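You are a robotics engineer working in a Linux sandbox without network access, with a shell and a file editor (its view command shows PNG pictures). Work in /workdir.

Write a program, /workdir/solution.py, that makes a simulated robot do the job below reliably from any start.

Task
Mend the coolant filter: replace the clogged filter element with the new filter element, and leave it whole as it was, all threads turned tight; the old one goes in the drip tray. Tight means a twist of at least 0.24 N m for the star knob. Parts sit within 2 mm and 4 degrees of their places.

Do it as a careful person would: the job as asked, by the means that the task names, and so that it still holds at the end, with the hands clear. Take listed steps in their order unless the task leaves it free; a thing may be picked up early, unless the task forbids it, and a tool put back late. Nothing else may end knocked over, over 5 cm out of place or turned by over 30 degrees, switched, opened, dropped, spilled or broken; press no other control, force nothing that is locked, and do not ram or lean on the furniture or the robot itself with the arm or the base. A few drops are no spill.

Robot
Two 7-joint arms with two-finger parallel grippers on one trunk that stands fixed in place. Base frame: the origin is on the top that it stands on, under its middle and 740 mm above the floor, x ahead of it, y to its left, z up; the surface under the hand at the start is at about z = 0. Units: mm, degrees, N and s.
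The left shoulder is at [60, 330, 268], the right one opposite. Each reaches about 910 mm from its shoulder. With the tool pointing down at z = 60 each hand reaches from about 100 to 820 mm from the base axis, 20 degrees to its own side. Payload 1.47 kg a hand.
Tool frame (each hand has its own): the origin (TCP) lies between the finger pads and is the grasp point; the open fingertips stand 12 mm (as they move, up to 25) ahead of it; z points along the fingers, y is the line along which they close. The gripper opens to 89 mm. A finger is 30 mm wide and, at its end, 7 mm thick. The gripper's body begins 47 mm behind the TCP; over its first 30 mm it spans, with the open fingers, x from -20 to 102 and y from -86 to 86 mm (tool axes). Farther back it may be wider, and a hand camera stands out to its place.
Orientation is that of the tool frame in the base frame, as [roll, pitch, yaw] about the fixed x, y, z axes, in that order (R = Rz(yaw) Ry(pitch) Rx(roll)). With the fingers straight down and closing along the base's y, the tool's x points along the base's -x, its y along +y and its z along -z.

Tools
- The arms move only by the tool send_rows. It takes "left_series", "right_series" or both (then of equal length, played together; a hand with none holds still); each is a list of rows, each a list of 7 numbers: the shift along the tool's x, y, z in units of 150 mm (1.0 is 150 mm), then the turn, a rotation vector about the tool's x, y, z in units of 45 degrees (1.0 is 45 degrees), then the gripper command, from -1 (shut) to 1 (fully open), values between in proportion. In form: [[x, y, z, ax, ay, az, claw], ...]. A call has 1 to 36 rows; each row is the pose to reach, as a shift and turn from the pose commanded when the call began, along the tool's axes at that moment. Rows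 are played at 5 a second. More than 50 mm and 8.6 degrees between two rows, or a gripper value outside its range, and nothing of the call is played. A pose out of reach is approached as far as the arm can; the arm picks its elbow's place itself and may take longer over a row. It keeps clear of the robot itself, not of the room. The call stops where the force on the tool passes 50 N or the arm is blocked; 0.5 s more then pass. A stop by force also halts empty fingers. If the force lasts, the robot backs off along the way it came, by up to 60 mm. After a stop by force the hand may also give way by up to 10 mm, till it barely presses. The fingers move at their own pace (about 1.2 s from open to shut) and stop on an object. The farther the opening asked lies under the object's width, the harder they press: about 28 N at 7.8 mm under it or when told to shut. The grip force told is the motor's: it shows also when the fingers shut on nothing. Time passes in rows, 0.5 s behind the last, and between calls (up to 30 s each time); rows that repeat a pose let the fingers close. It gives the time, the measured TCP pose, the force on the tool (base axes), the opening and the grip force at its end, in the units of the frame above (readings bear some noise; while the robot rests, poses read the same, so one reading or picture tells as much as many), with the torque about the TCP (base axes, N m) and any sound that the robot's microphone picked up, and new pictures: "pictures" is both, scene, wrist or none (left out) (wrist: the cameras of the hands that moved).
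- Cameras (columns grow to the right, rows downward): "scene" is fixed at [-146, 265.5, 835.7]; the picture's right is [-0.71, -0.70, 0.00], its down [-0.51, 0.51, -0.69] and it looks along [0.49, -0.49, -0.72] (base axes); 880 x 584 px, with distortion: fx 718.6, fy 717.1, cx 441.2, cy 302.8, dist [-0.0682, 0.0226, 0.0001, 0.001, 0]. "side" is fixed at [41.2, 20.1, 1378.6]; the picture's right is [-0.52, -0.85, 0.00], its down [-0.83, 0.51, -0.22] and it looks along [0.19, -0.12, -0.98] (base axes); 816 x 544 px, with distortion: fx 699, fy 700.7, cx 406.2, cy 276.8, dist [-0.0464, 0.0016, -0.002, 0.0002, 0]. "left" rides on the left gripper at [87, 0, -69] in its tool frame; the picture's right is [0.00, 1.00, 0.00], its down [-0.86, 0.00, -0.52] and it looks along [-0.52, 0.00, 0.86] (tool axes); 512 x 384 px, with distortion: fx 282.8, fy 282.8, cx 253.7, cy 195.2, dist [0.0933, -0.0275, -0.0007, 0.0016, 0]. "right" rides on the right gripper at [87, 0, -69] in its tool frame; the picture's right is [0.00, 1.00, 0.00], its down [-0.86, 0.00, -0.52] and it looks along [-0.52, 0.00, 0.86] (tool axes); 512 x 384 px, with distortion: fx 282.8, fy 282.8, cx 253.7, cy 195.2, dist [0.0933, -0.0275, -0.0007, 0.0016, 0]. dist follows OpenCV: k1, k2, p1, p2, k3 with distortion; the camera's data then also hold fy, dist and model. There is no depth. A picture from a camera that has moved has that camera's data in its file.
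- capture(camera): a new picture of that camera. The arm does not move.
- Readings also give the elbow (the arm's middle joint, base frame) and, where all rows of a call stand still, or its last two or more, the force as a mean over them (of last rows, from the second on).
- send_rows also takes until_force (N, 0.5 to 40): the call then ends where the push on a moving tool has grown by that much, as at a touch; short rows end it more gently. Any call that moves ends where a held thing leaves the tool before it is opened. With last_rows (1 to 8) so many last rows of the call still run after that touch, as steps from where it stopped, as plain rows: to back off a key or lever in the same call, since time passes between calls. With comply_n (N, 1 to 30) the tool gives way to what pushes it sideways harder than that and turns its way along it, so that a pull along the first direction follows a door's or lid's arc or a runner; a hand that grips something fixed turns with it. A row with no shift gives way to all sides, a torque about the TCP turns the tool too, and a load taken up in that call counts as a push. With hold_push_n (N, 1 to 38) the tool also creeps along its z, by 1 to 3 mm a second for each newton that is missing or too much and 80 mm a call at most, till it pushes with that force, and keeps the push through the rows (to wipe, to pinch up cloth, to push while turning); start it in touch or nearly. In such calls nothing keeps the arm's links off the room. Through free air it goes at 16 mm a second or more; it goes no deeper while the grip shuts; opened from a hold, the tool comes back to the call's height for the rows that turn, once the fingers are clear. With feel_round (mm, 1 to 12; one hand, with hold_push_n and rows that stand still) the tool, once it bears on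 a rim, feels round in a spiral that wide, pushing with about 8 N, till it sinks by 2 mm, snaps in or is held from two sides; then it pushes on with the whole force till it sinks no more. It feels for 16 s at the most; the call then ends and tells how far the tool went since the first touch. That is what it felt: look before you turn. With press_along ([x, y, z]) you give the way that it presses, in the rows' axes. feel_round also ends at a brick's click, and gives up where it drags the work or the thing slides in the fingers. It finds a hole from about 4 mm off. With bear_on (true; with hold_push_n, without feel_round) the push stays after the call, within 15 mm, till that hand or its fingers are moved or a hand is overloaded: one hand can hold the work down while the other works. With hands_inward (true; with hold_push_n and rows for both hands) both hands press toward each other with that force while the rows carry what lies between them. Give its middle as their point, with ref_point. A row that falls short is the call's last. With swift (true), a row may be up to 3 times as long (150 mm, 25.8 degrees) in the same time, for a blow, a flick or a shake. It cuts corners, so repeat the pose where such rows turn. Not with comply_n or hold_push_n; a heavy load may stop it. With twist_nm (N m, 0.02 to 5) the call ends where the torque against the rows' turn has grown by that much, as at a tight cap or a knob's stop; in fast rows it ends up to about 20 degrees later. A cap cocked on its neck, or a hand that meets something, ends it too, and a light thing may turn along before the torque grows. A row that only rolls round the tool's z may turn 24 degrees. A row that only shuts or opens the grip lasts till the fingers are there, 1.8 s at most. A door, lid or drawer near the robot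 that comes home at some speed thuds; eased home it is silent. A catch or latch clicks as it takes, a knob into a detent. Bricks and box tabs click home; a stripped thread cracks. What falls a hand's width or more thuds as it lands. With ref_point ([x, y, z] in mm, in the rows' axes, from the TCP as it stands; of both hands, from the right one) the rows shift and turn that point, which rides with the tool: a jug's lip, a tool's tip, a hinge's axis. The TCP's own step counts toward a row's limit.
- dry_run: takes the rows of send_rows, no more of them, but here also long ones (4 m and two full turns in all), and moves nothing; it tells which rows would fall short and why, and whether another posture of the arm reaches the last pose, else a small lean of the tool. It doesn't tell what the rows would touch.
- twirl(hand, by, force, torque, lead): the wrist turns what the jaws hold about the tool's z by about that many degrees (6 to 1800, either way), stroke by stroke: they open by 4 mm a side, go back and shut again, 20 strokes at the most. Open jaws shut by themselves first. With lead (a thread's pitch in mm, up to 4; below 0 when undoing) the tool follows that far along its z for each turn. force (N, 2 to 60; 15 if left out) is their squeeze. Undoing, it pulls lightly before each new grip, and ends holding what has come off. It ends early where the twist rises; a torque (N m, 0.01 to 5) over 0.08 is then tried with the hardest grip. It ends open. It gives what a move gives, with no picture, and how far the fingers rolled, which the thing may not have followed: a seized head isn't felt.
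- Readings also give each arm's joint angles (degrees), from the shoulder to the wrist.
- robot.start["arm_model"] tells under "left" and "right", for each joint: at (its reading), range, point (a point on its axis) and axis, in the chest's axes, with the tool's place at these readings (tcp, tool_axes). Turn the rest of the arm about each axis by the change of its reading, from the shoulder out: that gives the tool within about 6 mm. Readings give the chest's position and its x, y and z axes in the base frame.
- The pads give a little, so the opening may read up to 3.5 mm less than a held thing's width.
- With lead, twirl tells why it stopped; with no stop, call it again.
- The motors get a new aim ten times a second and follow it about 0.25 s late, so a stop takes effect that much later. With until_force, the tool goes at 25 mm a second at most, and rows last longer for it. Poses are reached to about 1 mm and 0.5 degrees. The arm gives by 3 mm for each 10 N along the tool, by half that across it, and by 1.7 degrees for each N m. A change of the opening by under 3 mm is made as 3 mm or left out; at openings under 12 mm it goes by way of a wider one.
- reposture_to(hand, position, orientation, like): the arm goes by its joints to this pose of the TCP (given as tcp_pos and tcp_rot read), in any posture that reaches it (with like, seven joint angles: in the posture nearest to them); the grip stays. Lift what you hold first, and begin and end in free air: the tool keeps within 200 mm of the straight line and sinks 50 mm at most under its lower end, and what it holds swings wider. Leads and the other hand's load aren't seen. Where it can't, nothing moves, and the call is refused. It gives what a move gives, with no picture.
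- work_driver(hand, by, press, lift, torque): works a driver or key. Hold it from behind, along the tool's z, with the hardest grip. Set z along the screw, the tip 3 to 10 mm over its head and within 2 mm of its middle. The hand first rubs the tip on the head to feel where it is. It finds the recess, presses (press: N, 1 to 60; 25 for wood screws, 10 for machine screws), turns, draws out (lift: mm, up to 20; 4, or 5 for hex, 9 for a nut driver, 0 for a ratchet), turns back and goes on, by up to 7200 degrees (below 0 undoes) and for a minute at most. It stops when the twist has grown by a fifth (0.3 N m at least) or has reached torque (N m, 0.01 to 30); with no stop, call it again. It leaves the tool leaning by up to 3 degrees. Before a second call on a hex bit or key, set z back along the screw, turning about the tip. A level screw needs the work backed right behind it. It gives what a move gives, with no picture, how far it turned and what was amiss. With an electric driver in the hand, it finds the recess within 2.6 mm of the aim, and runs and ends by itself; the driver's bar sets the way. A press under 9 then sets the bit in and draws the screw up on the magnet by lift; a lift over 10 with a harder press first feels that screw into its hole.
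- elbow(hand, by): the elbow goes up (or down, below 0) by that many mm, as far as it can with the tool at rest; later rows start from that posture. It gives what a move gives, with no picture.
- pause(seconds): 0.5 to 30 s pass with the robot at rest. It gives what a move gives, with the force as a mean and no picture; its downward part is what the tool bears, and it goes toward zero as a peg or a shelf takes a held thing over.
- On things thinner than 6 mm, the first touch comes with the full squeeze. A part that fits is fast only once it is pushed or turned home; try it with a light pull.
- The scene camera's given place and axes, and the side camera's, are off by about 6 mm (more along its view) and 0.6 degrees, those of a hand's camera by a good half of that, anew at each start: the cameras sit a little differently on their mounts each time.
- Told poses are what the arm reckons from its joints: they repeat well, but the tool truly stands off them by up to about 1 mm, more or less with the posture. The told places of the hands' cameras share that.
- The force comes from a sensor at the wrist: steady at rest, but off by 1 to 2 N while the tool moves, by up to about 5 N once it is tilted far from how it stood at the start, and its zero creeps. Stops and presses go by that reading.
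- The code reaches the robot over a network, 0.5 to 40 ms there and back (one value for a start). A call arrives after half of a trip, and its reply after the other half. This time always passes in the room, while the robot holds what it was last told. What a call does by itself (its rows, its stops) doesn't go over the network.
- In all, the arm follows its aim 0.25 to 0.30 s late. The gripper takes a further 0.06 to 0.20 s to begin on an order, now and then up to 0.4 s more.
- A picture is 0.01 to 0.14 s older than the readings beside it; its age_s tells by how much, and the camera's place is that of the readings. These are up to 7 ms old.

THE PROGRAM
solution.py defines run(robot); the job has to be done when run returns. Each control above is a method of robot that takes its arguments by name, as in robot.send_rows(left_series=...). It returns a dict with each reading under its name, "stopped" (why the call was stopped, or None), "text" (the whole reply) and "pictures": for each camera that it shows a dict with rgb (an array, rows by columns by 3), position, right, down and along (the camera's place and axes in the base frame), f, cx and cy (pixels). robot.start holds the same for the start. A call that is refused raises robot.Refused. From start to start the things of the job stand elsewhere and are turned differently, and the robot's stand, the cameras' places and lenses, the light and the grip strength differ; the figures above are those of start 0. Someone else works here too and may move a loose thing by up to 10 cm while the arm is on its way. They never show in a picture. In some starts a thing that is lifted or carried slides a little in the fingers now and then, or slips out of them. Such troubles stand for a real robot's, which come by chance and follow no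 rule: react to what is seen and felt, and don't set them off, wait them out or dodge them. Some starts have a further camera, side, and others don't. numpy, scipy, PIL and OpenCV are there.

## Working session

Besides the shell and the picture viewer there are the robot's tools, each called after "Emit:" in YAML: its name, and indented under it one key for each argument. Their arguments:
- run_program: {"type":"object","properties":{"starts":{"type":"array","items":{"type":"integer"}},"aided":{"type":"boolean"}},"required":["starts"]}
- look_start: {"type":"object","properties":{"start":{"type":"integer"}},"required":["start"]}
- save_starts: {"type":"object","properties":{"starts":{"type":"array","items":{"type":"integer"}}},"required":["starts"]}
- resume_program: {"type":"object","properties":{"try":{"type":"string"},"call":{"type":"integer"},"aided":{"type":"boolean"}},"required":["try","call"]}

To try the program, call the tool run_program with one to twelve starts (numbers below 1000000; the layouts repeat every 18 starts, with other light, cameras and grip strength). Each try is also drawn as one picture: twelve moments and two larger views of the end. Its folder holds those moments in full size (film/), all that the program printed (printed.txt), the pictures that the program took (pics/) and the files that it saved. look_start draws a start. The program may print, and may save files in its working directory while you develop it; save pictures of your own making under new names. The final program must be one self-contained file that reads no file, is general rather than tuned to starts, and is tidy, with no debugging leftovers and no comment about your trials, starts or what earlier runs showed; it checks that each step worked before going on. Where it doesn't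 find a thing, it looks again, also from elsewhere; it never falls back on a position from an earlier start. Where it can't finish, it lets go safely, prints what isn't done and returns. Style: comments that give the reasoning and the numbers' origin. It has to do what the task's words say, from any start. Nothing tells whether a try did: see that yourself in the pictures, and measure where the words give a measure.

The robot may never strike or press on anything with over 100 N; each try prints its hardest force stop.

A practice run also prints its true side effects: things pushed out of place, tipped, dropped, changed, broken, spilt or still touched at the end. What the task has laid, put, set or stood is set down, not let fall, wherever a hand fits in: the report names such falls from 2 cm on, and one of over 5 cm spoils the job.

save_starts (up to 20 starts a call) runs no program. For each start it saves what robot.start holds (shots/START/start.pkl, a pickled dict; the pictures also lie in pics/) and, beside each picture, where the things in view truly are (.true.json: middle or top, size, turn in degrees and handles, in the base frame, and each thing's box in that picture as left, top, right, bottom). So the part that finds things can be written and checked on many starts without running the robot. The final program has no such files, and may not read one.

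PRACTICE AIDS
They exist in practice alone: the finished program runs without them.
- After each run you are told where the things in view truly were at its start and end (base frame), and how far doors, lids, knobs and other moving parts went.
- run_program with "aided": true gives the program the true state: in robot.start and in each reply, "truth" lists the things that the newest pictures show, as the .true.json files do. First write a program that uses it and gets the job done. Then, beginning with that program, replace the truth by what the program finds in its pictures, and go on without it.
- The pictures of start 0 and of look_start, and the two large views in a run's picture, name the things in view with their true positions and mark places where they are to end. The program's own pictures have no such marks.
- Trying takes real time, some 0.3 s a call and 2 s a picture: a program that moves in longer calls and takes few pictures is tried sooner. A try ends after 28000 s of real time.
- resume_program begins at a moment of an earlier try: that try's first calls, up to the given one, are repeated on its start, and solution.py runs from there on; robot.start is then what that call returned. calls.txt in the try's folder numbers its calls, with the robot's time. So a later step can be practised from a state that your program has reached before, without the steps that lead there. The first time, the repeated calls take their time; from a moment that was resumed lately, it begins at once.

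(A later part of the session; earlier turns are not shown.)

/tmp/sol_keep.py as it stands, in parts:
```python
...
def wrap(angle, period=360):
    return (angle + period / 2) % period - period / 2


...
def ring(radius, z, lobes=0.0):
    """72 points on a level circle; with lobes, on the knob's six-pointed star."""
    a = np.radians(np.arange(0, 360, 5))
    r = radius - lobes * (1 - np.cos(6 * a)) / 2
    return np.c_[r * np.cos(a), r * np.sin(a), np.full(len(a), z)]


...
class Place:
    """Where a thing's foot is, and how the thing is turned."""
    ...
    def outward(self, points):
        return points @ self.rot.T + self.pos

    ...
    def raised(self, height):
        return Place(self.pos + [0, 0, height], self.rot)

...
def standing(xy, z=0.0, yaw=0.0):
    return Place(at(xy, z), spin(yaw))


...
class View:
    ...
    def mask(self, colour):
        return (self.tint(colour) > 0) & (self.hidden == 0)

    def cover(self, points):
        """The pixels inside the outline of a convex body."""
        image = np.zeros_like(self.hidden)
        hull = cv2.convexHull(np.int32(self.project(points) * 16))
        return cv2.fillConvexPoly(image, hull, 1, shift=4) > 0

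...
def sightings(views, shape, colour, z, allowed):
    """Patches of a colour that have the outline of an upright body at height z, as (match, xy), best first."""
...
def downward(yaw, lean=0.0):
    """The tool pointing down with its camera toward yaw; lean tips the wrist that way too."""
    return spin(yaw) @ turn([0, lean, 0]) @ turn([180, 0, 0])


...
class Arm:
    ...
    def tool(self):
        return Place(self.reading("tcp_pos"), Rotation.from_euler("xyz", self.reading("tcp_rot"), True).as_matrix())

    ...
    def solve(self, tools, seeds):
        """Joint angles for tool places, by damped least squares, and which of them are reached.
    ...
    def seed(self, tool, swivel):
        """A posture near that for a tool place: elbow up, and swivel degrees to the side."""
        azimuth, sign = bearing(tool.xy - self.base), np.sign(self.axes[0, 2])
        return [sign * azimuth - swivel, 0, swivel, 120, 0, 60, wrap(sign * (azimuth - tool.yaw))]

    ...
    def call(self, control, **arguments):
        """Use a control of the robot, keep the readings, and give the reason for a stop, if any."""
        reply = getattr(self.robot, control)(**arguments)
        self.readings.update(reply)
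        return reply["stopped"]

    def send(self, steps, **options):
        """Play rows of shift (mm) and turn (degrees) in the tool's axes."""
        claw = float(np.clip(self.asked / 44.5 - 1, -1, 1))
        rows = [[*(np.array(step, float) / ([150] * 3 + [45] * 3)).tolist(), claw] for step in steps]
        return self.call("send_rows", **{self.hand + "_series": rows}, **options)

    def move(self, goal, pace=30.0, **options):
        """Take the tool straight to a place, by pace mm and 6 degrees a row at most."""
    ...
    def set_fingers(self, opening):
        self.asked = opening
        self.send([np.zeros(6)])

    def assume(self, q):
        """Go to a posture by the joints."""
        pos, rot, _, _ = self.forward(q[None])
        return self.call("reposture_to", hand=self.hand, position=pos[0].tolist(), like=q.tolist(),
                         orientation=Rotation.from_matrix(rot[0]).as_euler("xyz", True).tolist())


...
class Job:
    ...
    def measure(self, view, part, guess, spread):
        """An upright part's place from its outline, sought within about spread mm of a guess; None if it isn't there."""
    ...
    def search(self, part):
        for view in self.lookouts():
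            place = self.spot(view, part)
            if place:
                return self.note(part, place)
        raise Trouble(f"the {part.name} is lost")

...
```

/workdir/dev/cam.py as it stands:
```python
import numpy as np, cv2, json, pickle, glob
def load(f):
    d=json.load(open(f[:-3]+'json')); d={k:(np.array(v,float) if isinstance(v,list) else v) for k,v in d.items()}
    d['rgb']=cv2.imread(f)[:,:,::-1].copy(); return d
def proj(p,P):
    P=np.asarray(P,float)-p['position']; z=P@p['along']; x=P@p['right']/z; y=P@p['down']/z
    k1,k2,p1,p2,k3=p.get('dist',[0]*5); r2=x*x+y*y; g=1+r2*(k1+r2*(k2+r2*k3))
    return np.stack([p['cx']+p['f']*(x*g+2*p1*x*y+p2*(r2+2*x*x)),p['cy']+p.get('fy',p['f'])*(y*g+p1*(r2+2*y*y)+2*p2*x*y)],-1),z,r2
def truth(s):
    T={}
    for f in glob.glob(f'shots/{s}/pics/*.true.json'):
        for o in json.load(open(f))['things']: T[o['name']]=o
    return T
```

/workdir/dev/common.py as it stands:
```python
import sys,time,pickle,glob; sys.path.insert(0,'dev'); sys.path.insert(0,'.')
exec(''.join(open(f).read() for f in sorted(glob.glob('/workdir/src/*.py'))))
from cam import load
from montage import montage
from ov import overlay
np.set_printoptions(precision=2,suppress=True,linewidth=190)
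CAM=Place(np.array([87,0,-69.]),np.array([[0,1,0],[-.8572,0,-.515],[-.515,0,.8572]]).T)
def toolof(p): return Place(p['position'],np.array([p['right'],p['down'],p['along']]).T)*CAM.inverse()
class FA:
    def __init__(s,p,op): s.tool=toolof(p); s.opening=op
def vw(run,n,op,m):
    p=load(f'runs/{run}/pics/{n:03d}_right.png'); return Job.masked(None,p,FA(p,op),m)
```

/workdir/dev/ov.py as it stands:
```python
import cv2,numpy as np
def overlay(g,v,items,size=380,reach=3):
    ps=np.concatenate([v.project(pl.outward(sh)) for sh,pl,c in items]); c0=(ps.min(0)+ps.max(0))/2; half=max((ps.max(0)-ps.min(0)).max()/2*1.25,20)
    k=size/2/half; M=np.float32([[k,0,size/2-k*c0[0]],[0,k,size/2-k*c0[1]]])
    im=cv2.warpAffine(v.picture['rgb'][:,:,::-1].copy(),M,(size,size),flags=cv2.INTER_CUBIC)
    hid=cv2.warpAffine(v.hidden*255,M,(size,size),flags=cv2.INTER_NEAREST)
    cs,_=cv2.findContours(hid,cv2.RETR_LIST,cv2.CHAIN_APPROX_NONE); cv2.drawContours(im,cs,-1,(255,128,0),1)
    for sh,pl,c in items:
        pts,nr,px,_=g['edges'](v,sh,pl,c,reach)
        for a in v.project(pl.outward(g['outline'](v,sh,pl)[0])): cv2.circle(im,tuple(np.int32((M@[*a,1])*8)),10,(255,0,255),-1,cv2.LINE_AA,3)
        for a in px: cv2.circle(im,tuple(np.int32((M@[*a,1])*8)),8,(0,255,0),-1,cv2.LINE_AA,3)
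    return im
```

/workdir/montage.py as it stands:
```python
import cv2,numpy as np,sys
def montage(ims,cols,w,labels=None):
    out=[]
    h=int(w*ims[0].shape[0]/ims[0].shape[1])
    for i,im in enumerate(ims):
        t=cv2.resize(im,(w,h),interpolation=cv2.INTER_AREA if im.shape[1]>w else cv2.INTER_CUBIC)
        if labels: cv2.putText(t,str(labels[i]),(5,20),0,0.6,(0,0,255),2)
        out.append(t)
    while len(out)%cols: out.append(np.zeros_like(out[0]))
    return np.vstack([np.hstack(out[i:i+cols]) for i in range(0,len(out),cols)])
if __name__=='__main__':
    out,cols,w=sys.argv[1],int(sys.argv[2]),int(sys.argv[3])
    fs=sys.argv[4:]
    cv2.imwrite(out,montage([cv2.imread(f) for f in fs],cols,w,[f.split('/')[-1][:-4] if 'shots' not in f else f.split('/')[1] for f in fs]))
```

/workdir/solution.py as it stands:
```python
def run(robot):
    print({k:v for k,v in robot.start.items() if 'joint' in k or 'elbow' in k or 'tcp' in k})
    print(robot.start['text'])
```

```bash
cd /workdir; cp /tmp/sol_keep.py solution.py; ls runs/014_start11/film runs/014_start17/film; tail -8 runs/014_start11/calls.txt; tail -5 runs/014_start17/calls.txt; python3 - <<'E'
import cv2,glob,json
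from montage import montage
ims=[];lab=[]
for r,k in (('014_start6',-2),('014_start8',-3),('014_start10',-2)):
    fs=sorted(glob.glob(f'runs/{r}/pics/*_right.png'))
    for f in fs[-3:]: ims.append(cv2.imread(f)); lab.append(r[9:]+' '+f.split('/')[-1][:3])
cv2.imwrite('v/a.png',montage(ims,3,512,lab))
E
```

```text
runs/014_start11/film:
00_0s.png
01_5s.png
02_11s.png
03_16s.png
04_23s.png
05_29s.png
06_34s.png
07_41s.png
08_98s.png
09_159s.png
10_207s.png
11_213s.png

runs/014_start17/film:
00_0s.png
01_11s.png
02_21s.png
03_37s.png
04_97s.png
05_207s.png
06_232s.png
07_257s.png
08_286s.png
09_339s.png
10_377s.png
11_407s.png
30 44.9 s send_rows
31 97.6 s twirl
32 159.2 s twirl
33 206.6 s twirl
34 207.4 s send_rows
35 208.1 s send_rows
36 210.3 s send_rows
37 213.2 s reposture_to
138 396.6 s send_rows
139 397.9 s send_rows
140 398.7 s send_rows
141 405.5 s send_rows
142 407.5 s reposture_to
```

View /workdir/v/a.png

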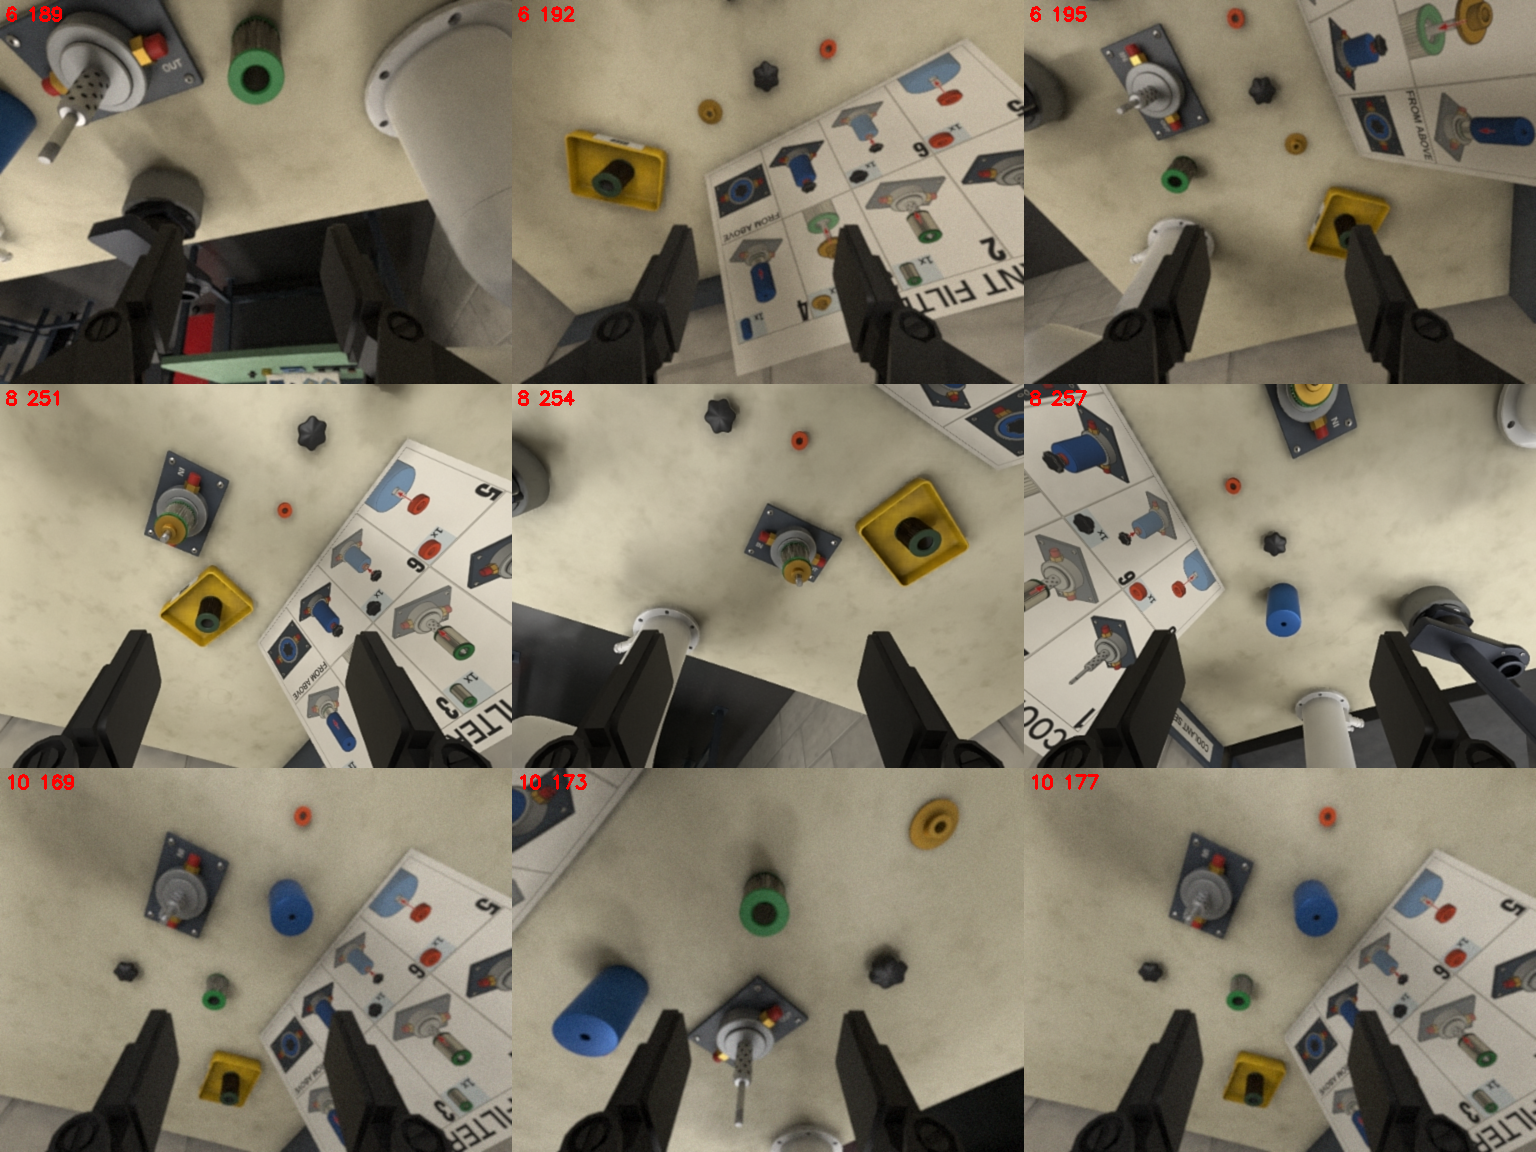

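View /workdir/runs/014_start17/film.png

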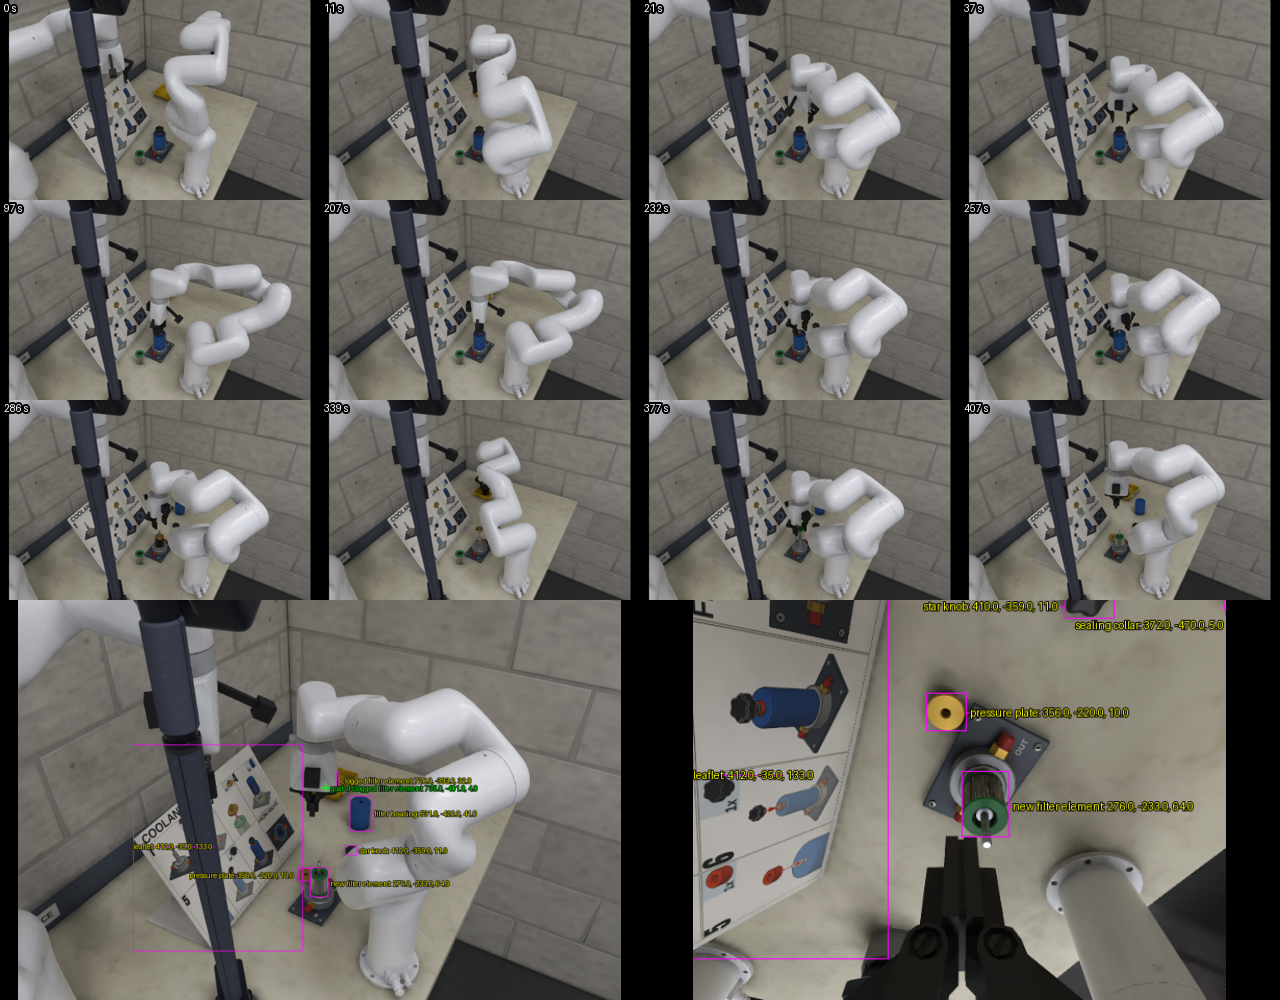

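```bash
cd /workdir; cat > dev/t_spot.py <<'E'
exec(open('dev/common.py').read())
import re
for R,part,op,ns in (('014_start6',NEW,62,(189,)),('014_start10',NEW,62,(173,)),('014_start8',HOUSING,78,None)):
    log=open(f'runs/{R}/printed.txt').read()
    m=np.array(eval(re.search(r'calibrate = None P\(.*?\)(\[.*?\])',log).group(1)))
    ns=ns or sorted(int(f.split('/')[-1][:3]) for f in glob.glob(f'runs/{R}/pics/*_right.png'))[-5:-3]
    ims=[]
    for n in ns:
        v=vw(R,n,op,m)
        for match,xy in sightings([v],part.shape,part.colour,0,lambda *a:True)[:2]:
            pl=Job.measure(None,v,part,standing(xy),10)
            print(R,n,toolof(v.picture).pos,round(match,2),xy,pl and (pl.pos,v.match(pl.outward(part.shape),part.colour)))
        cv2.imwrite(f'/tmp/{R}.png',np.hstack([v.picture['rgb'][:,:,::-1],np.dstack([np.uint8(v.mask(part.colour))*255]*3)]))
cv2.imwrite('v/a.png',np.vstack([cv2.imread(f'/tmp/014_start{s}.png') for s in (6,10,8)]))
E
python3 dev/t_spot.py
```

```text
014_start6 189 [ 152.53 -182.01  213.29] 0.19 [ 145.94 -182.78] (array([ 148.01, -182.78,    0.  ]), (np.float64(0.21966842501883949), np.float64(1.0329741976488989)))
014_start6 189 [ 152.53 -182.01  213.29] 0.09 [ 164.56 -189.05] None
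014_start10 173 [ 524.03 -255.71  213.88] 0.4 [ 527.74 -251.39] (array([ 523.42, -255.78,    0.  ]), (np.float64(0.4242273180458624), np.float64(1.0372158749072358)))
014_start8 244 [ 341.43 -119.36  370.36] 0.78 [259.05  75.39] (array([262.29,  69.3 ,   0.  ]), (np.float64(0.7712952158693116), np.float64(1.0458228970471652)))
014_start8 244 [ 341.43 -119.36  370.36] 0.23 [587.27 -69.64] None
014_start8 248 [263.54  69.19 231.33] 0.69 [254.21  59.34] None
```

View /workdir/v/a.png

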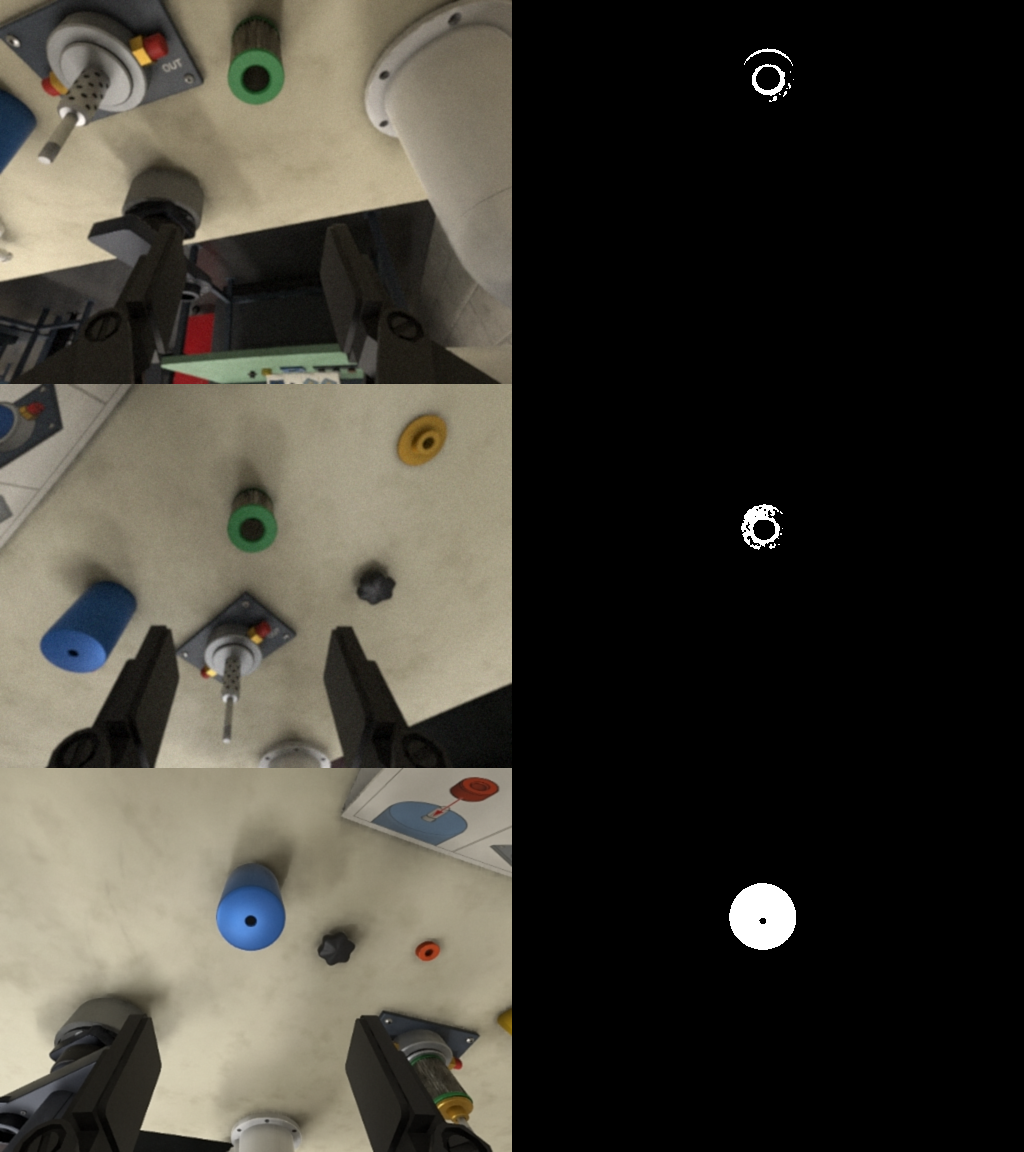

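```bash
cd /workdir; cat > dev/x2.py <<'E'

def run(robot):
    np.set_printoptions(precision=1, suppress=True, linewidth=200)
    rd = dict(robot.start); a = Arm(robot, 'right', rd); a.asked = 0
    def say(tag, r=None):
        print(tag, 't', rd['time_s'], a.tool.pos, 'op', a.opening, a.joints, (r or '')[:70], [l for l in rd['text'].split('\n') if 'heard' in l])
    def truth():
        a.send([np.zeros(6)], pictures='both')
        print([(t['name'], t['centre'], t.get('tilt')) for t in rd.get('truth', []) if 'knob' in t['name'] or 'pressure' in t['name']])
    say('start')
    d = np.array([0, -1., 0]) if a.tool.pos[0] > 400 else np.array([1., 0, 0])
    if a.tool.pos[0] > 400: d = np.array([-1., 0.6, 0]) / 1.17
    for i in range(4):
        r = a.move(Place(a.tool.pos + 35 * d, a.tool.rot), pace=10); say('slow', r)
        if r: break
    a.call('pause', seconds=2); truth()
    for step in (10, 20, 40, 80, 160):
        q, ok = a.solve([a.tool.raised(step if step < 100 else -140)], [a.joints]); t = rd['time_s']; dq = np.abs(q[0] - a.joints).max()
        a.assume(q[0]); print(step, round(dq, 1), round(rd['time_s'] - t, 2))
    for step in (5, 10, 20, 40, -75):
        q = a.joints + [0, 0, 0, 0, 0, 0, step]; t = rd['time_s']
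        a.assume(q); print('j7', step, round(rd['time_s'] - t, 2))
E
cat src/[1-4]*.py dev/x2.py > solution.py
```

```text
(no output)
```

Emit:
resume_program:
  try: "014_start11"
  call: 36
  aided: true

```text
start 11: the program ran to its end; ended at 232 s after 16 calls; force stops 0; side effects: cf knob is still touched; picture: runs/016_start11/film.png
truly, at the start (base frame, mm): new filter element middle [220.0, -236.0, 28.0], turned 160.0 degrees; filter housing middle [180.0, -110.0, 71.0], turned -90.0 degrees; sealing collar middle [180.0, -110.0, 116.0], turned -90.0 degrees; star knob middle [180.0, -110.0, 132.0], turned -90.0 degrees; tray top [377.0, -464.0, 4.0], turned -88.0 degrees; drip tray middle [377.0, -464.0, 15.0], turned -88.0 degrees; leaflet middle [535.0, -81.0, 133.0], turned -97.0 degrees
truly, at the end (base frame, mm): new filter element middle [220.0, -236.0, 28.0], turned 160.0 degrees; filter housing middle [180.0, -110.0, 71.0], turned -90.0 degrees; sealing collar middle [180.0, -110.0, 117.0], turned -90.0 degrees; star knob middle [321.0, -110.0, 191.0], turned 132.0 degrees; tray top [377.0, -464.0, 4.0], turned -88.0 degrees; leaflet middle [535.0, -81.0, 133.0], turned -97.0 degrees; drip tray middle [377.0, -464.0, 15.0], turned -88.0 degrees
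start t 210.3 [ 180.9 -111.1  198.7] op 34.4 [ 132.3  -83.   -50.2  154.   -50.5   98.1 -169.3]  []
slow t 211.6 [ 216.  -110.9  198.1] op 34.4 [ 132.1  -85.4  -53.3  150.6  -54.6  101.3 -173.3]  []
slow t 213.0 [ 250.6 -110.7  198.6] op 34.4 [ 135.1  -90.9  -55.1  146.2  -59.8  107.7 -175.3]  []
slow t 214.3 [ 286.  -110.6  199.1] op 34.4 [ 142.7 -102.1  -53.4  141.   -67.2  120.3 -175.3]  []
slow t 216.4 [ 320.8 -110.9  198.6] op 34.4 [ 155.  -115.8  -45.4  135.4  -76.5  137.3 -175.6]  []
[('star knob', [320.0, -110.0, 180.0], 1)]
10 2.9 1.5
20 5.7 0.9
40 11.2 0.9
80 20.3 1.1
160 33.0 1.3
j7 5 1.0
j7 10 0.9
j7 20 1.1
j7 40 1.4
j7 -75 2.0
```

Emit:
resume_program:
  try: "014_start17"
  call: 141
  aided: true

```text
start 17: the program ran to its end; ended at 425 s after 16 calls; force stops 0; side effects: cf plate is still touched; picture: runs/017_start17/film.png
truly, at the start (base frame, mm): new filter element middle [230.0, -129.0, 28.0], turned 137.0 degrees; filter housing middle [276.0, -233.0, 71.0], turned -45.0 degrees; sealing collar middle [276.0, -233.0, 116.0], turned -45.0 degrees; star knob middle [276.0, -233.0, 132.0], turned -45.0 degrees; tray top [735.0, -401.0, 4.0], turned -47.0 degrees; leaflet middle [412.0, -35.0, 133.0], turned -41.0 degrees
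truly, at the end (base frame, mm): new filter element middle [276.0, -233.0, 64.0], turned 96.0 degrees; pressure plate middle [304.0, -201.0, 170.0], turned -91.0 degrees; filter housing middle [531.0, -420.0, 41.0], turned -90.0 degrees; sealing collar middle [372.0, -470.0, 5.0], turned -90.0 degrees; star knob middle [410.0, -359.0, 11.0], turned -90.0 degrees; clogged filter element middle [728.0, -393.0, 32.0], turned 115.0 degrees; tray top [735.0, -401.0, 4.0], turned -47.0 degrees; leaflet middle [412.0, -35.0, 133.0], turned -41.0 degrees
start t 405.5 [ 421.7 -270.1  183.8] op 17.7 [  7.9 -16.8   1.5 141.8   0.5  54.9  69.3]  []
slow t 406.8 [ 391.4 -251.9  183.7] op 17.7 [  9.4 -22.3   3.7 146.5   1.7  55.8  72.2]  []
slow t 408.2 [ 362.1 -234.6  183.9] op 17.7 [ 11.2 -27.6   6.1 150.5   3.3  57.   75.1]  []
slow t 409.5 [ 331.6 -216.5  183.9] op 17.7 [ 13.5 -33.1   8.7 154.1   5.6  58.8  78.2]  []
slow t 410.9 [ 301.8 -198.1  183.5] op 17.7 [ 16.2 -38.3  11.7 157.    8.2  60.9  81.7]  []
[('pressure plate', [302.0, -200.0, 157.0], 0), ('star knob', [410.0, -359.0, 11.0], 0)]
10 1.9 0.8
20 3.7 0.9
40 7.2 0.8
80 13.4 1.0
160 23.9 1.3
j7 5 0.8
j7 10 0.9
j7 20 1.1
j7 40 1.5
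j7 -75 2.2
```

```bash
cd /workdir; cat > dev/x3.py <<'E'

def run(robot):
    np.set_printoptions(precision=1, suppress=True, linewidth=200)
    rd = dict(robot.start); a = Arm(robot, 'right', rd); a.asked = 0
    def say(tag, r=None):
        print(tag, 't', rd['time_s'], a.tool.pos, 'op', a.opening, a.joints, (r or '')[:70], [l for l in rd['text'].split('\n') if 'heard' in l])
    def truth():
        a.send([np.zeros(6)], pictures='both')
        print([(t['name'], t['centre'], t.get('tilt')) for t in rd.get('truth', []) if 'pressure' in t['name']])
    say('start'); q0 = a.joints
    tools = [Place(np.array([342, -236, 241.]), downward(-19)), Place(np.array([450, -400, 300.]), downward(60)), Place(np.array([400, -250, 200.]), downward(-90))] * 2
    for t in tools:
        q, ok = a.solve([t], [a.seed(t, 0)]); r = a.assume(q[0]); say('fast', r); truth()
        if r: break
    a.call('pause', seconds=2); truth()
E
cat src/[1-4]*.py dev/x3.py > solution.py
```

```text
(no output)
```

Emit:
resume_program:
  try: "014_start17"
  call: 141
  aided: true

```text
start 17: the program ran to its end; ended at 430 s after 14 calls; force stops 0; side effects: none; picture: runs/018_start17/film.png
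truly, at the start (base frame, mm): new filter element middle [230.0, -129.0, 28.0], turned 137.0 degrees; filter housing middle [276.0, -233.0, 71.0], turned -45.0 degrees; sealing collar middle [276.0, -233.0, 116.0], turned -45.0 degrees; star knob middle [276.0, -233.0, 132.0], turned -45.0 degrees; tray top [735.0, -401.0, 4.0], turned -47.0 degrees; leaflet middle [412.0, -35.0, 133.0], turned -41.0 degrees
truly, at the end (base frame, mm): new filter element middle [276.0, -233.0, 64.0], turned 96.0 degrees; pressure plate middle [396.0, -270.0, 7.0], turned -94.0 degrees; filter housing middle [531.0, -420.0, 41.0], turned -90.0 degrees; sealing collar middle [372.0, -470.0, 5.0], turned -90.0 degrees; star knob middle [410.0, -359.0, 11.0], turned -90.0 degrees; clogged filter element middle [728.0, -393.0, 32.0], turned 115.0 degrees; tray top [735.0, -401.0, 4.0], turned -47.0 degrees; leaflet middle [412.0, -35.0, 133.0], turned -41.0 degrees; drip tray middle [735.0, -401.0, 15.0], turned -47.0 degrees
start t 405.0 [ 421.9 -270.   176.8] op 0.0 [  7.9 -16.2   1.4 142.5   0.5  53.5  69.4]  ['heard: thud']
fast t 406.4 [ 341.6 -236.2  241.6] op 0.0 [ 18.  -35.4   0.5 146.2   0.1  69.2  37.3]  []
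[('pressure plate', [396.0, -270.0, 7.0], 0)]
fast t 410.0 [ 449.8 -400.1  299.8] op 0.0 [ -9.4 -16.   -0.7 121.7  -0.2  74.4 -69.9]  []
[('pressure plate', [396.0, -270.0, 7.0], 0)]
fast t 414.9 [ 400.3 -250.   199.7] op 0.0 [ 11.6 -21.5   1.6 143.1   0.6  58.5 102.6]  []
[('pressure plate', [396.0, -270.0, 7.0], 0)]
fast t 417.7 [ 342.4 -236.4  241.5] op 0.0 [ 19.4 -35.2  -1.  146.1  -0.4  69.2  37.4]  []
[('pressure plate', [396.0, -270.0, 7.0], 0)]
fast t 421.3 [ 450.  -400.1  300.2] op 0.0 [ -8.5 -15.9  -1.6 121.4  -0.3  74.7 -69.9]  []
[('pressure plate', [396.0, -270.0, 7.0], 0)]
fast t 426.1 [ 399.9 -249.5  200. ] op 0.0 [ 11.2 -21.5   2.1 143.    0.7  58.7 102.7]  []
[('pressure plate', [396.0, -270.0, 7.0], 0)]
[('pressure plate', [396.0, -270.0, 7.0], 0)]
```

```bash
cd /workdir; cat > dev/x4.py <<'E'

def run(robot):
    np.set_printoptions(precision=1, suppress=True, linewidth=200)
    rd = dict(robot.start); a = Arm(robot, 'right', rd); known = {}
    def truth():
        a.send([np.zeros(6)], pictures='both')
        for t in rd.get('truth', []):
            if 'centre' in t: known[t['name']] = (np.array(t['centre']), t.get('tilt'), t['yaw'])
    def go(t):
        q, ok = a.solve([t], [a.seed(t, 0)]); return a.assume(q[0])
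    go(Place(np.array([430, -350, 330.]), downward(0))); truth(); go(Place(np.array([430, -350, 330.]), downward(90))); truth(); print(known)
    for rnd in range(5):
      for part, name in ((PLATE, 'pressure plate'), (KNOB, 'star knob'), (COLLAR, 'sealing collar'), (HOUSING, 'filter housing')):
        c, tilt, yaw = known[name]
        if tilt > 3 and not (part is COLLAR and tilt > 177) or c[2] > part.height / 2 + 2: continue
        y = wrap(yaw + 90, 60) if part is KNOB else 0
        a.set_fingers(max(part.width + 20, 2 * part.radius + 6))
        g = Place(at(c, part.grip), downward(y)); go(g.raised(130)); a.move(g.raised(20)); 
        if a.move(g, pace=4, until_force=6): a.move(g.raised(130)); print('blocked', name); continue
        a.set_fingers(0); t0 = rd['time_s']; r = None
        for k, (goal, pace) in enumerate([(g.raised(140), 10)] + [(Place(g.pos + [0, d, 140], g.rot), 10 if rnd % 2 else 40) for d in (-60, 60, -60, 60, 0)] + [(g.raised(15), 20)]):
            r = a.move(goal, pace=pace)
            if r or abs(a.opening - part.width) > 5: break
        if r or abs(a.opening - part.width) > 5:
            p = a.tool.pos; t = rd['time_s'] - t0; a.call('pause', seconds=3); a.move(Place(at(p, 300), g.rot)); known[name] = (c, 99, 0); truth()
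            print('SLIP', rnd, name, 'leg', k, 'after %.1f s' % t, 'hand', p, 'rests', known[name], (r or '')[:60]); continue
        t = rd['time_s'] - t0
        a.move(g.raised(-5), pace=1.5, until_force=3); z = a.tool.pos[2] - part.grip
        a.set_fingers(max(part.width + 20, 2 * part.radius + 6)); a.move(g.raised(130)); truth()
        print('ok', rnd, name, 'held %.0f s' % t, 'slid %.1f' % z, known[name][0] - c)
E
cat src/[1-4]*.py dev/x4.py > solution.py
```

```text
(no output)
```

Emit:
resume_program:
  try: "014_start17"
  call: 111
  aided: true

```text
start 17: the program ran to its end; ended at 853 s after 282 calls; force stops 0; side effects: none; picture: runs/019_start17/film.png
truly, at the start (base frame, mm): new filter element middle [230.0, -129.0, 28.0], turned 137.0 degrees; filter housing middle [276.0, -233.0, 71.0], turned -45.0 degrees; sealing collar middle [276.0, -233.0, 116.0], turned -45.0 degrees; star knob middle [276.0, -233.0, 132.0], turned -45.0 degrees; tray top [735.0, -401.0, 4.0], turned -47.0 degrees; leaflet middle [412.0, -35.0, 133.0], turned -41.0 degrees
truly, at the end (base frame, mm): 
{'new filter element': (array([ 230., -129.,   28.]), 0, 137.0), 'pressure plate': (array([ 423., -271.,    7.]), 0, -90.0), 'filter housing': (array([ 531., -420.,   41.]), 0, -90.0), 'sealing collar': (array([ 372., -470.,    5.]), 0, -90.0), 'star knob': (array([ 410., -359.,   11.]), 0, -90.0), 'clogged filter element': (array([ 728., -393.,   32.]), 0, 115.0), 'leaflet': (array([412., -35., 133.]), 0, -41.0), 'drip tray': (array([ 735., -401.,   15.]), 0, -47.0)}
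ok 0 pressure plate held 11 s slid 14.7 [0. 3. 0.]
ok 0 star knob held 11 s slid -0.5 [1. 0. 0.]
SLIP 0 sealing collar leg 0 after 3.6 s hand [ 372.3 -469.6  167.5] rests (array([ 434., -450.,    5.]), 0, -90.0) 
ok 0 filter housing held 11 s slid 0.0 [0. 0. 0.]
SLIP 1 pressure plate leg 6 after 18.3 s hand [ 423.  -267.5   45.7] rests (array([ 422., -268.,    7.]), 0, -80.0) stopped in row 7 (right hand): the held thing left the tool;
ok 1 star knob held 18 s slid 0.5 [1. 0. 0.]
ok 1 sealing collar held 19 s slid -0.5 [0. 0. 0.]
SLIP 1 filter housing leg 2 after 6.6 s hand [ 531.  -444.5  218.3] rests (array([ 532., -464.,   41.]), 0, -96.0) stopped in row 4 (right hand): the held thing left the tool;
ok 2 pressure plate held 14 s slid 5.0 [0. 0. 0.]
ok 2 star knob held 14 s slid 0.3 [0. 0. 0.]
SLIP 2 sealing collar leg 0 after 3.5 s hand [ 434.6 -449.2  166.9] rests (array([ 436., -380.,    5.]), 180, 167.0) stopped in row 14 (right hand): the held thing left the tool
ok 2 filter housing held 14 s slid -0.3 [1. 0. 0.]
ok 3 pressure plate held 18 s slid 3.8 [0. 0. 0.]
ok 3 star knob held 18 s slid 0.4 [0. 0. 0.]
blocked sealing collar
ok 3 filter housing held 18 s slid 0.2 [0. 0. 0.]
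ok 4 pressure plate held 14 s slid -0.2 [1. 0. 0.]
ok 4 star knob held 13 s slid 0.4 [0. 0. 0.]
blocked sealing collar
ok 4 filter housing held 14 s slid 0.4 [0. 0. 0.]
```

```bash
cd /workdir; cat runs/019_start17/printed.txt | cut -c1-220
```

```text
{'new filter element': (array([ 230., -129.,   28.]), 0, 137.0), 'pressure plate': (array([ 423., -271.,    7.]), 0, -90.0), 'filter housing': (array([ 531., -420.,   41.]), 0, -90.0), 'sealing collar': (array([ 372., -4
ok 0 pressure plate held 11 s slid 14.7 [0. 3. 0.]
ok 0 star knob held 11 s slid -0.5 [1. 0. 0.]
SLIP 0 sealing collar leg 0 after 3.6 s hand [ 372.3 -469.6  167.5] rests (array([ 434., -450.,    5.]), 0, -90.0) 
ok 0 filter housing held 11 s slid 0.0 [0. 0. 0.]
SLIP 1 pressure plate leg 6 after 18.3 s hand [ 423.  -267.5   45.7] rests (array([ 422., -268.,    7.]), 0, -80.0) stopped in row 7 (right hand): the held thing left the tool;
ok 1 star knob held 18 s slid 0.5 [1. 0. 0.]
ok 1 sealing collar held 19 s slid -0.5 [0. 0. 0.]
SLIP 1 filter housing leg 2 after 6.6 s hand [ 531.  -444.5  218.3] rests (array([ 532., -464.,   41.]), 0, -96.0) stopped in row 4 (right hand): the held thing left the tool;
ok 2 pressure plate held 14 s slid 5.0 [0. 0. 0.]
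ok 2 star knob held 14 s slid 0.3 [0. 0. 0.]
SLIP 2 sealing collar leg 0 after 3.5 s hand [ 434.6 -449.2  166.9] rests (array([ 436., -380.,    5.]), 180, 167.0) stopped in row 14 (right hand): the held thing left the tool
ok 2 filter housing held 14 s slid -0.3 [1. 0. 0.]
ok 3 pressure plate held 18 s slid 3.8 [0. 0. 0.]
ok 3 star knob held 18 s slid 0.4 [0. 0. 0.]
blocked sealing collar
ok 3 filter housing held 18 s slid 0.2 [0. 0. 0.]
ok 4 pressure plate held 14 s slid -0.2 [1. 0. 0.]
ok 4 star knob held 13 s slid 0.4 [0. 0. 0.]
blocked sealing collar
ok 4 filter housing held 14 s slid 0.4 [0. 0. 0.]
```

```bash
cd /workdir; grep -B3 -A6 "MOVED filter housing" runs/014_start7/printed.txt | cut -c1-150; cat > dev/t_col.py <<'E'
exec(open('dev/common.py').read())
import re,collections
P={'KNOB':KNOB,'COLLAR':COLLAR,'HOUSING':HOUSING,'PLATE':PLATE,'OLD':OLD,'NEW':NEW}
D=collections.defaultdict(list)
def feats(v,m):
    r,g,b=cv2.split(cv2.GaussianBlur(v.rgb,(0,0),.7)); r,g,b=r[m],g[m],b[m]
    o=lambda a,c:(a-c)/(a+c+14)
    return np.c_[o(b,r),o(g,np.maximum(r,b)),o(r,g),o(g,b),np.maximum(np.maximum(r,g),b)/100]
er=lambda m,k=2:cv2.erode(np.uint8(m),np.ones((2*k+1,2*k+1),np.uint8))>0
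di=lambda m,k=2:cv2.dilate(np.uint8(m),np.ones((2*k+1,2*k+1),np.uint8))>0
for R in sorted(glob.glob('runs/01[34]_start*')):
    R=R[5:]; log=open(f'runs/{R}/printed.txt').read()
    mm=re.search(r'calibrate = None P\((\S+) (\S+) \S+ y(\S+) .*?\)(\[.*?\])',log)
    if not mm: continue
    m=np.array(eval(mm.group(4))); F=standing([float(mm.group(1)),float(mm.group(2))],0,float(mm.group(3)))
    ns=sorted(int(f.split('/')[-1][:3]) for f in glob.glob(f'runs/{R}/pics/*_right.png'))[1:]
    tools={n:toolof(load(f'runs/{R}/pics/{n:03d}_right.png')) for n in ns}
    for n in ns[:7]:
        v=vw(R,n,89,m); ok=v.hidden==0
        busy=di(v.cover(F.outward(np.r_[ring(36,0),ring(36,145)]))|v.cover(F.outward(box(12,62,0,30))),3)
        D['base plate'].append(feats(v,er(v.cover(F.outward(box(38,58,6,6))))&~busy&ok))
        D['bench'].append(feats(v,v.cover(F.outward(box(90,90,0,0)))&~di(v.cover(F.outward(BASE_PLATE)),4)&~busy&ok))
    for name,x,y,z,yaw in re.findall(r'reach_for (\w+) = \w+ P\((\S+) (\S+) (\S+) y(\S+)',log):
        part=P[name]; pl=standing([float(x),float(y)],float(z),float(yaw))
        if float(z)>1 and part is not OLD: continue
        for n in ns:
            t=tools[n]
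            if np.linalg.norm(t.xy-pl.xy)<10 and t.pos[2]-pl.pos[2]>part.grip+5:
                v=vw(R,n,max(part.width+20,2*part.radius+6),m)
                if v.match(pl.outward(part.shape),part.colour)[0]<.15: continue
                ok=v.hidden==0; hole=di(v.cover(pl.outward(ring(13 if part in(OLD,NEW) else 5.5,part.height))),1) if part is not KNOB else ~ok
                if part in (OLD,NEW):
                    cap=v.cover(pl.outward(NEW.shape))
                    D[name+' cap'].append(feats(v,er(cap)&~hole&ok)); D[name+' body'].append(feats(v,er(v.cover(pl.outward(np.r_[ring(21,4),ring(21,50)])),3)&~di(cap)&ok))
                else: D[name].append(feats(v,er(v.cover(pl.outward(part.shape*([.8,.8,1] if part is KNOB else 1))))&~hole&ok))
print('            ','  |  '.join(x.center(23) for x in ('b-r','green','r-g','g-b','max/100')))
for k,L in D.items():
    L=[l for l in L if len(l)>15]
    lo=np.array([np.percentile(l,10,axis=0) for l in L]); hi=np.array([np.percentile(l,90,axis=0) for l in L]); md=np.array([np.median(l,axis=0) for l in L])
    print(k.ljust(11),len(L),'  |  '.join('%5.2f %5.2f %5.2f %5.2f'%(np.percentile(lo[:,i],3),np.percentile(md[:,i],3),np.percentile(md[:,i],97),np.percentile(hi[:,i],97)) for i in range(5)))
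E
python3 dev/t_col.py
```

```text
                       b-r            |           green           |            r-g            |            g-b            |          max/100        
base plate  119  0.03  0.06  0.11  0.12  |  -0.08 -0.07 -0.04 -0.02  |  -0.05 -0.04 -0.02 -0.01  |  -0.08 -0.07 -0.04 -0.02  |   0.34  0.66  0.99  1.24
bench       119 -0.09 -0.07 -0.05 -0.03  |  -0.02 -0.01 -0.01 -0.00  |   0.00  0.01  0.01  0.02  |   0.03  0.04  0.06  0.08  |   1.04  1.40  1.79  2.02
OLD cap     203 -0.59 -0.46  0.49  0.57  |  -0.41 -0.27  0.24  0.26  |  -0.36 -0.35  0.11  0.41  |  -0.28 -0.26  0.37  0.44  |   0.26  0.37  1.24  2.01
OLD body    203 -0.26 -0.21  0.45  0.47  |  -0.25 -0.24 -0.01 -0.00  |  -0.27 -0.25  0.08  0.11  |  -0.25 -0.24  0.13  0.17  |   0.15  0.20  1.50  1.83
NEW cap     94  0.04  0.07  0.13  0.14  |   0.16  0.18  0.26  0.29  |  -0.39 -0.36 -0.24 -0.22  |   0.16  0.18  0.26  0.29  |   0.60  0.71  1.46  1.48
NEW body    94 -0.15 -0.14 -0.07 -0.05  |  -0.05 -0.04 -0.01  0.00  |  -0.00  0.01  0.04  0.05  |   0.04  0.06  0.10  0.12  |   0.38  0.50  0.85  0.98
PLATE       20 -0.71 -0.55 -0.43 -0.39  |  -0.18 -0.13 -0.10 -0.08  |   0.08  0.10  0.13  0.18  |   0.32  0.35  0.45  0.61  |   0.73  0.99  2.08  2.54
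HOUSING     63 -0.06 -0.05  0.50  0.53  |  -0.28 -0.27 -0.01 -0.00  |  -0.30 -0.26  0.01  0.01  |  -0.28 -0.27  0.04  0.05  |   0.75  0.92  1.82  2.20
COLLAR      16 -0.68 -0.64 -0.45 -0.42  |  -0.44 -0.42 -0.33 -0.32  |   0.32  0.33  0.42  0.44  |   0.12  0.13  0.30  0.35  |   0.66  0.82  1.89  1.93
KNOB        16 -0.06 -0.03  0.03  0.04  |  -0.04 -0.02 -0.01  0.01  |  -0.02 -0.01  0.01  0.03  |  -0.04 -0.02  0.02  0.04  |   0.18  0.24  0.53  0.83
```

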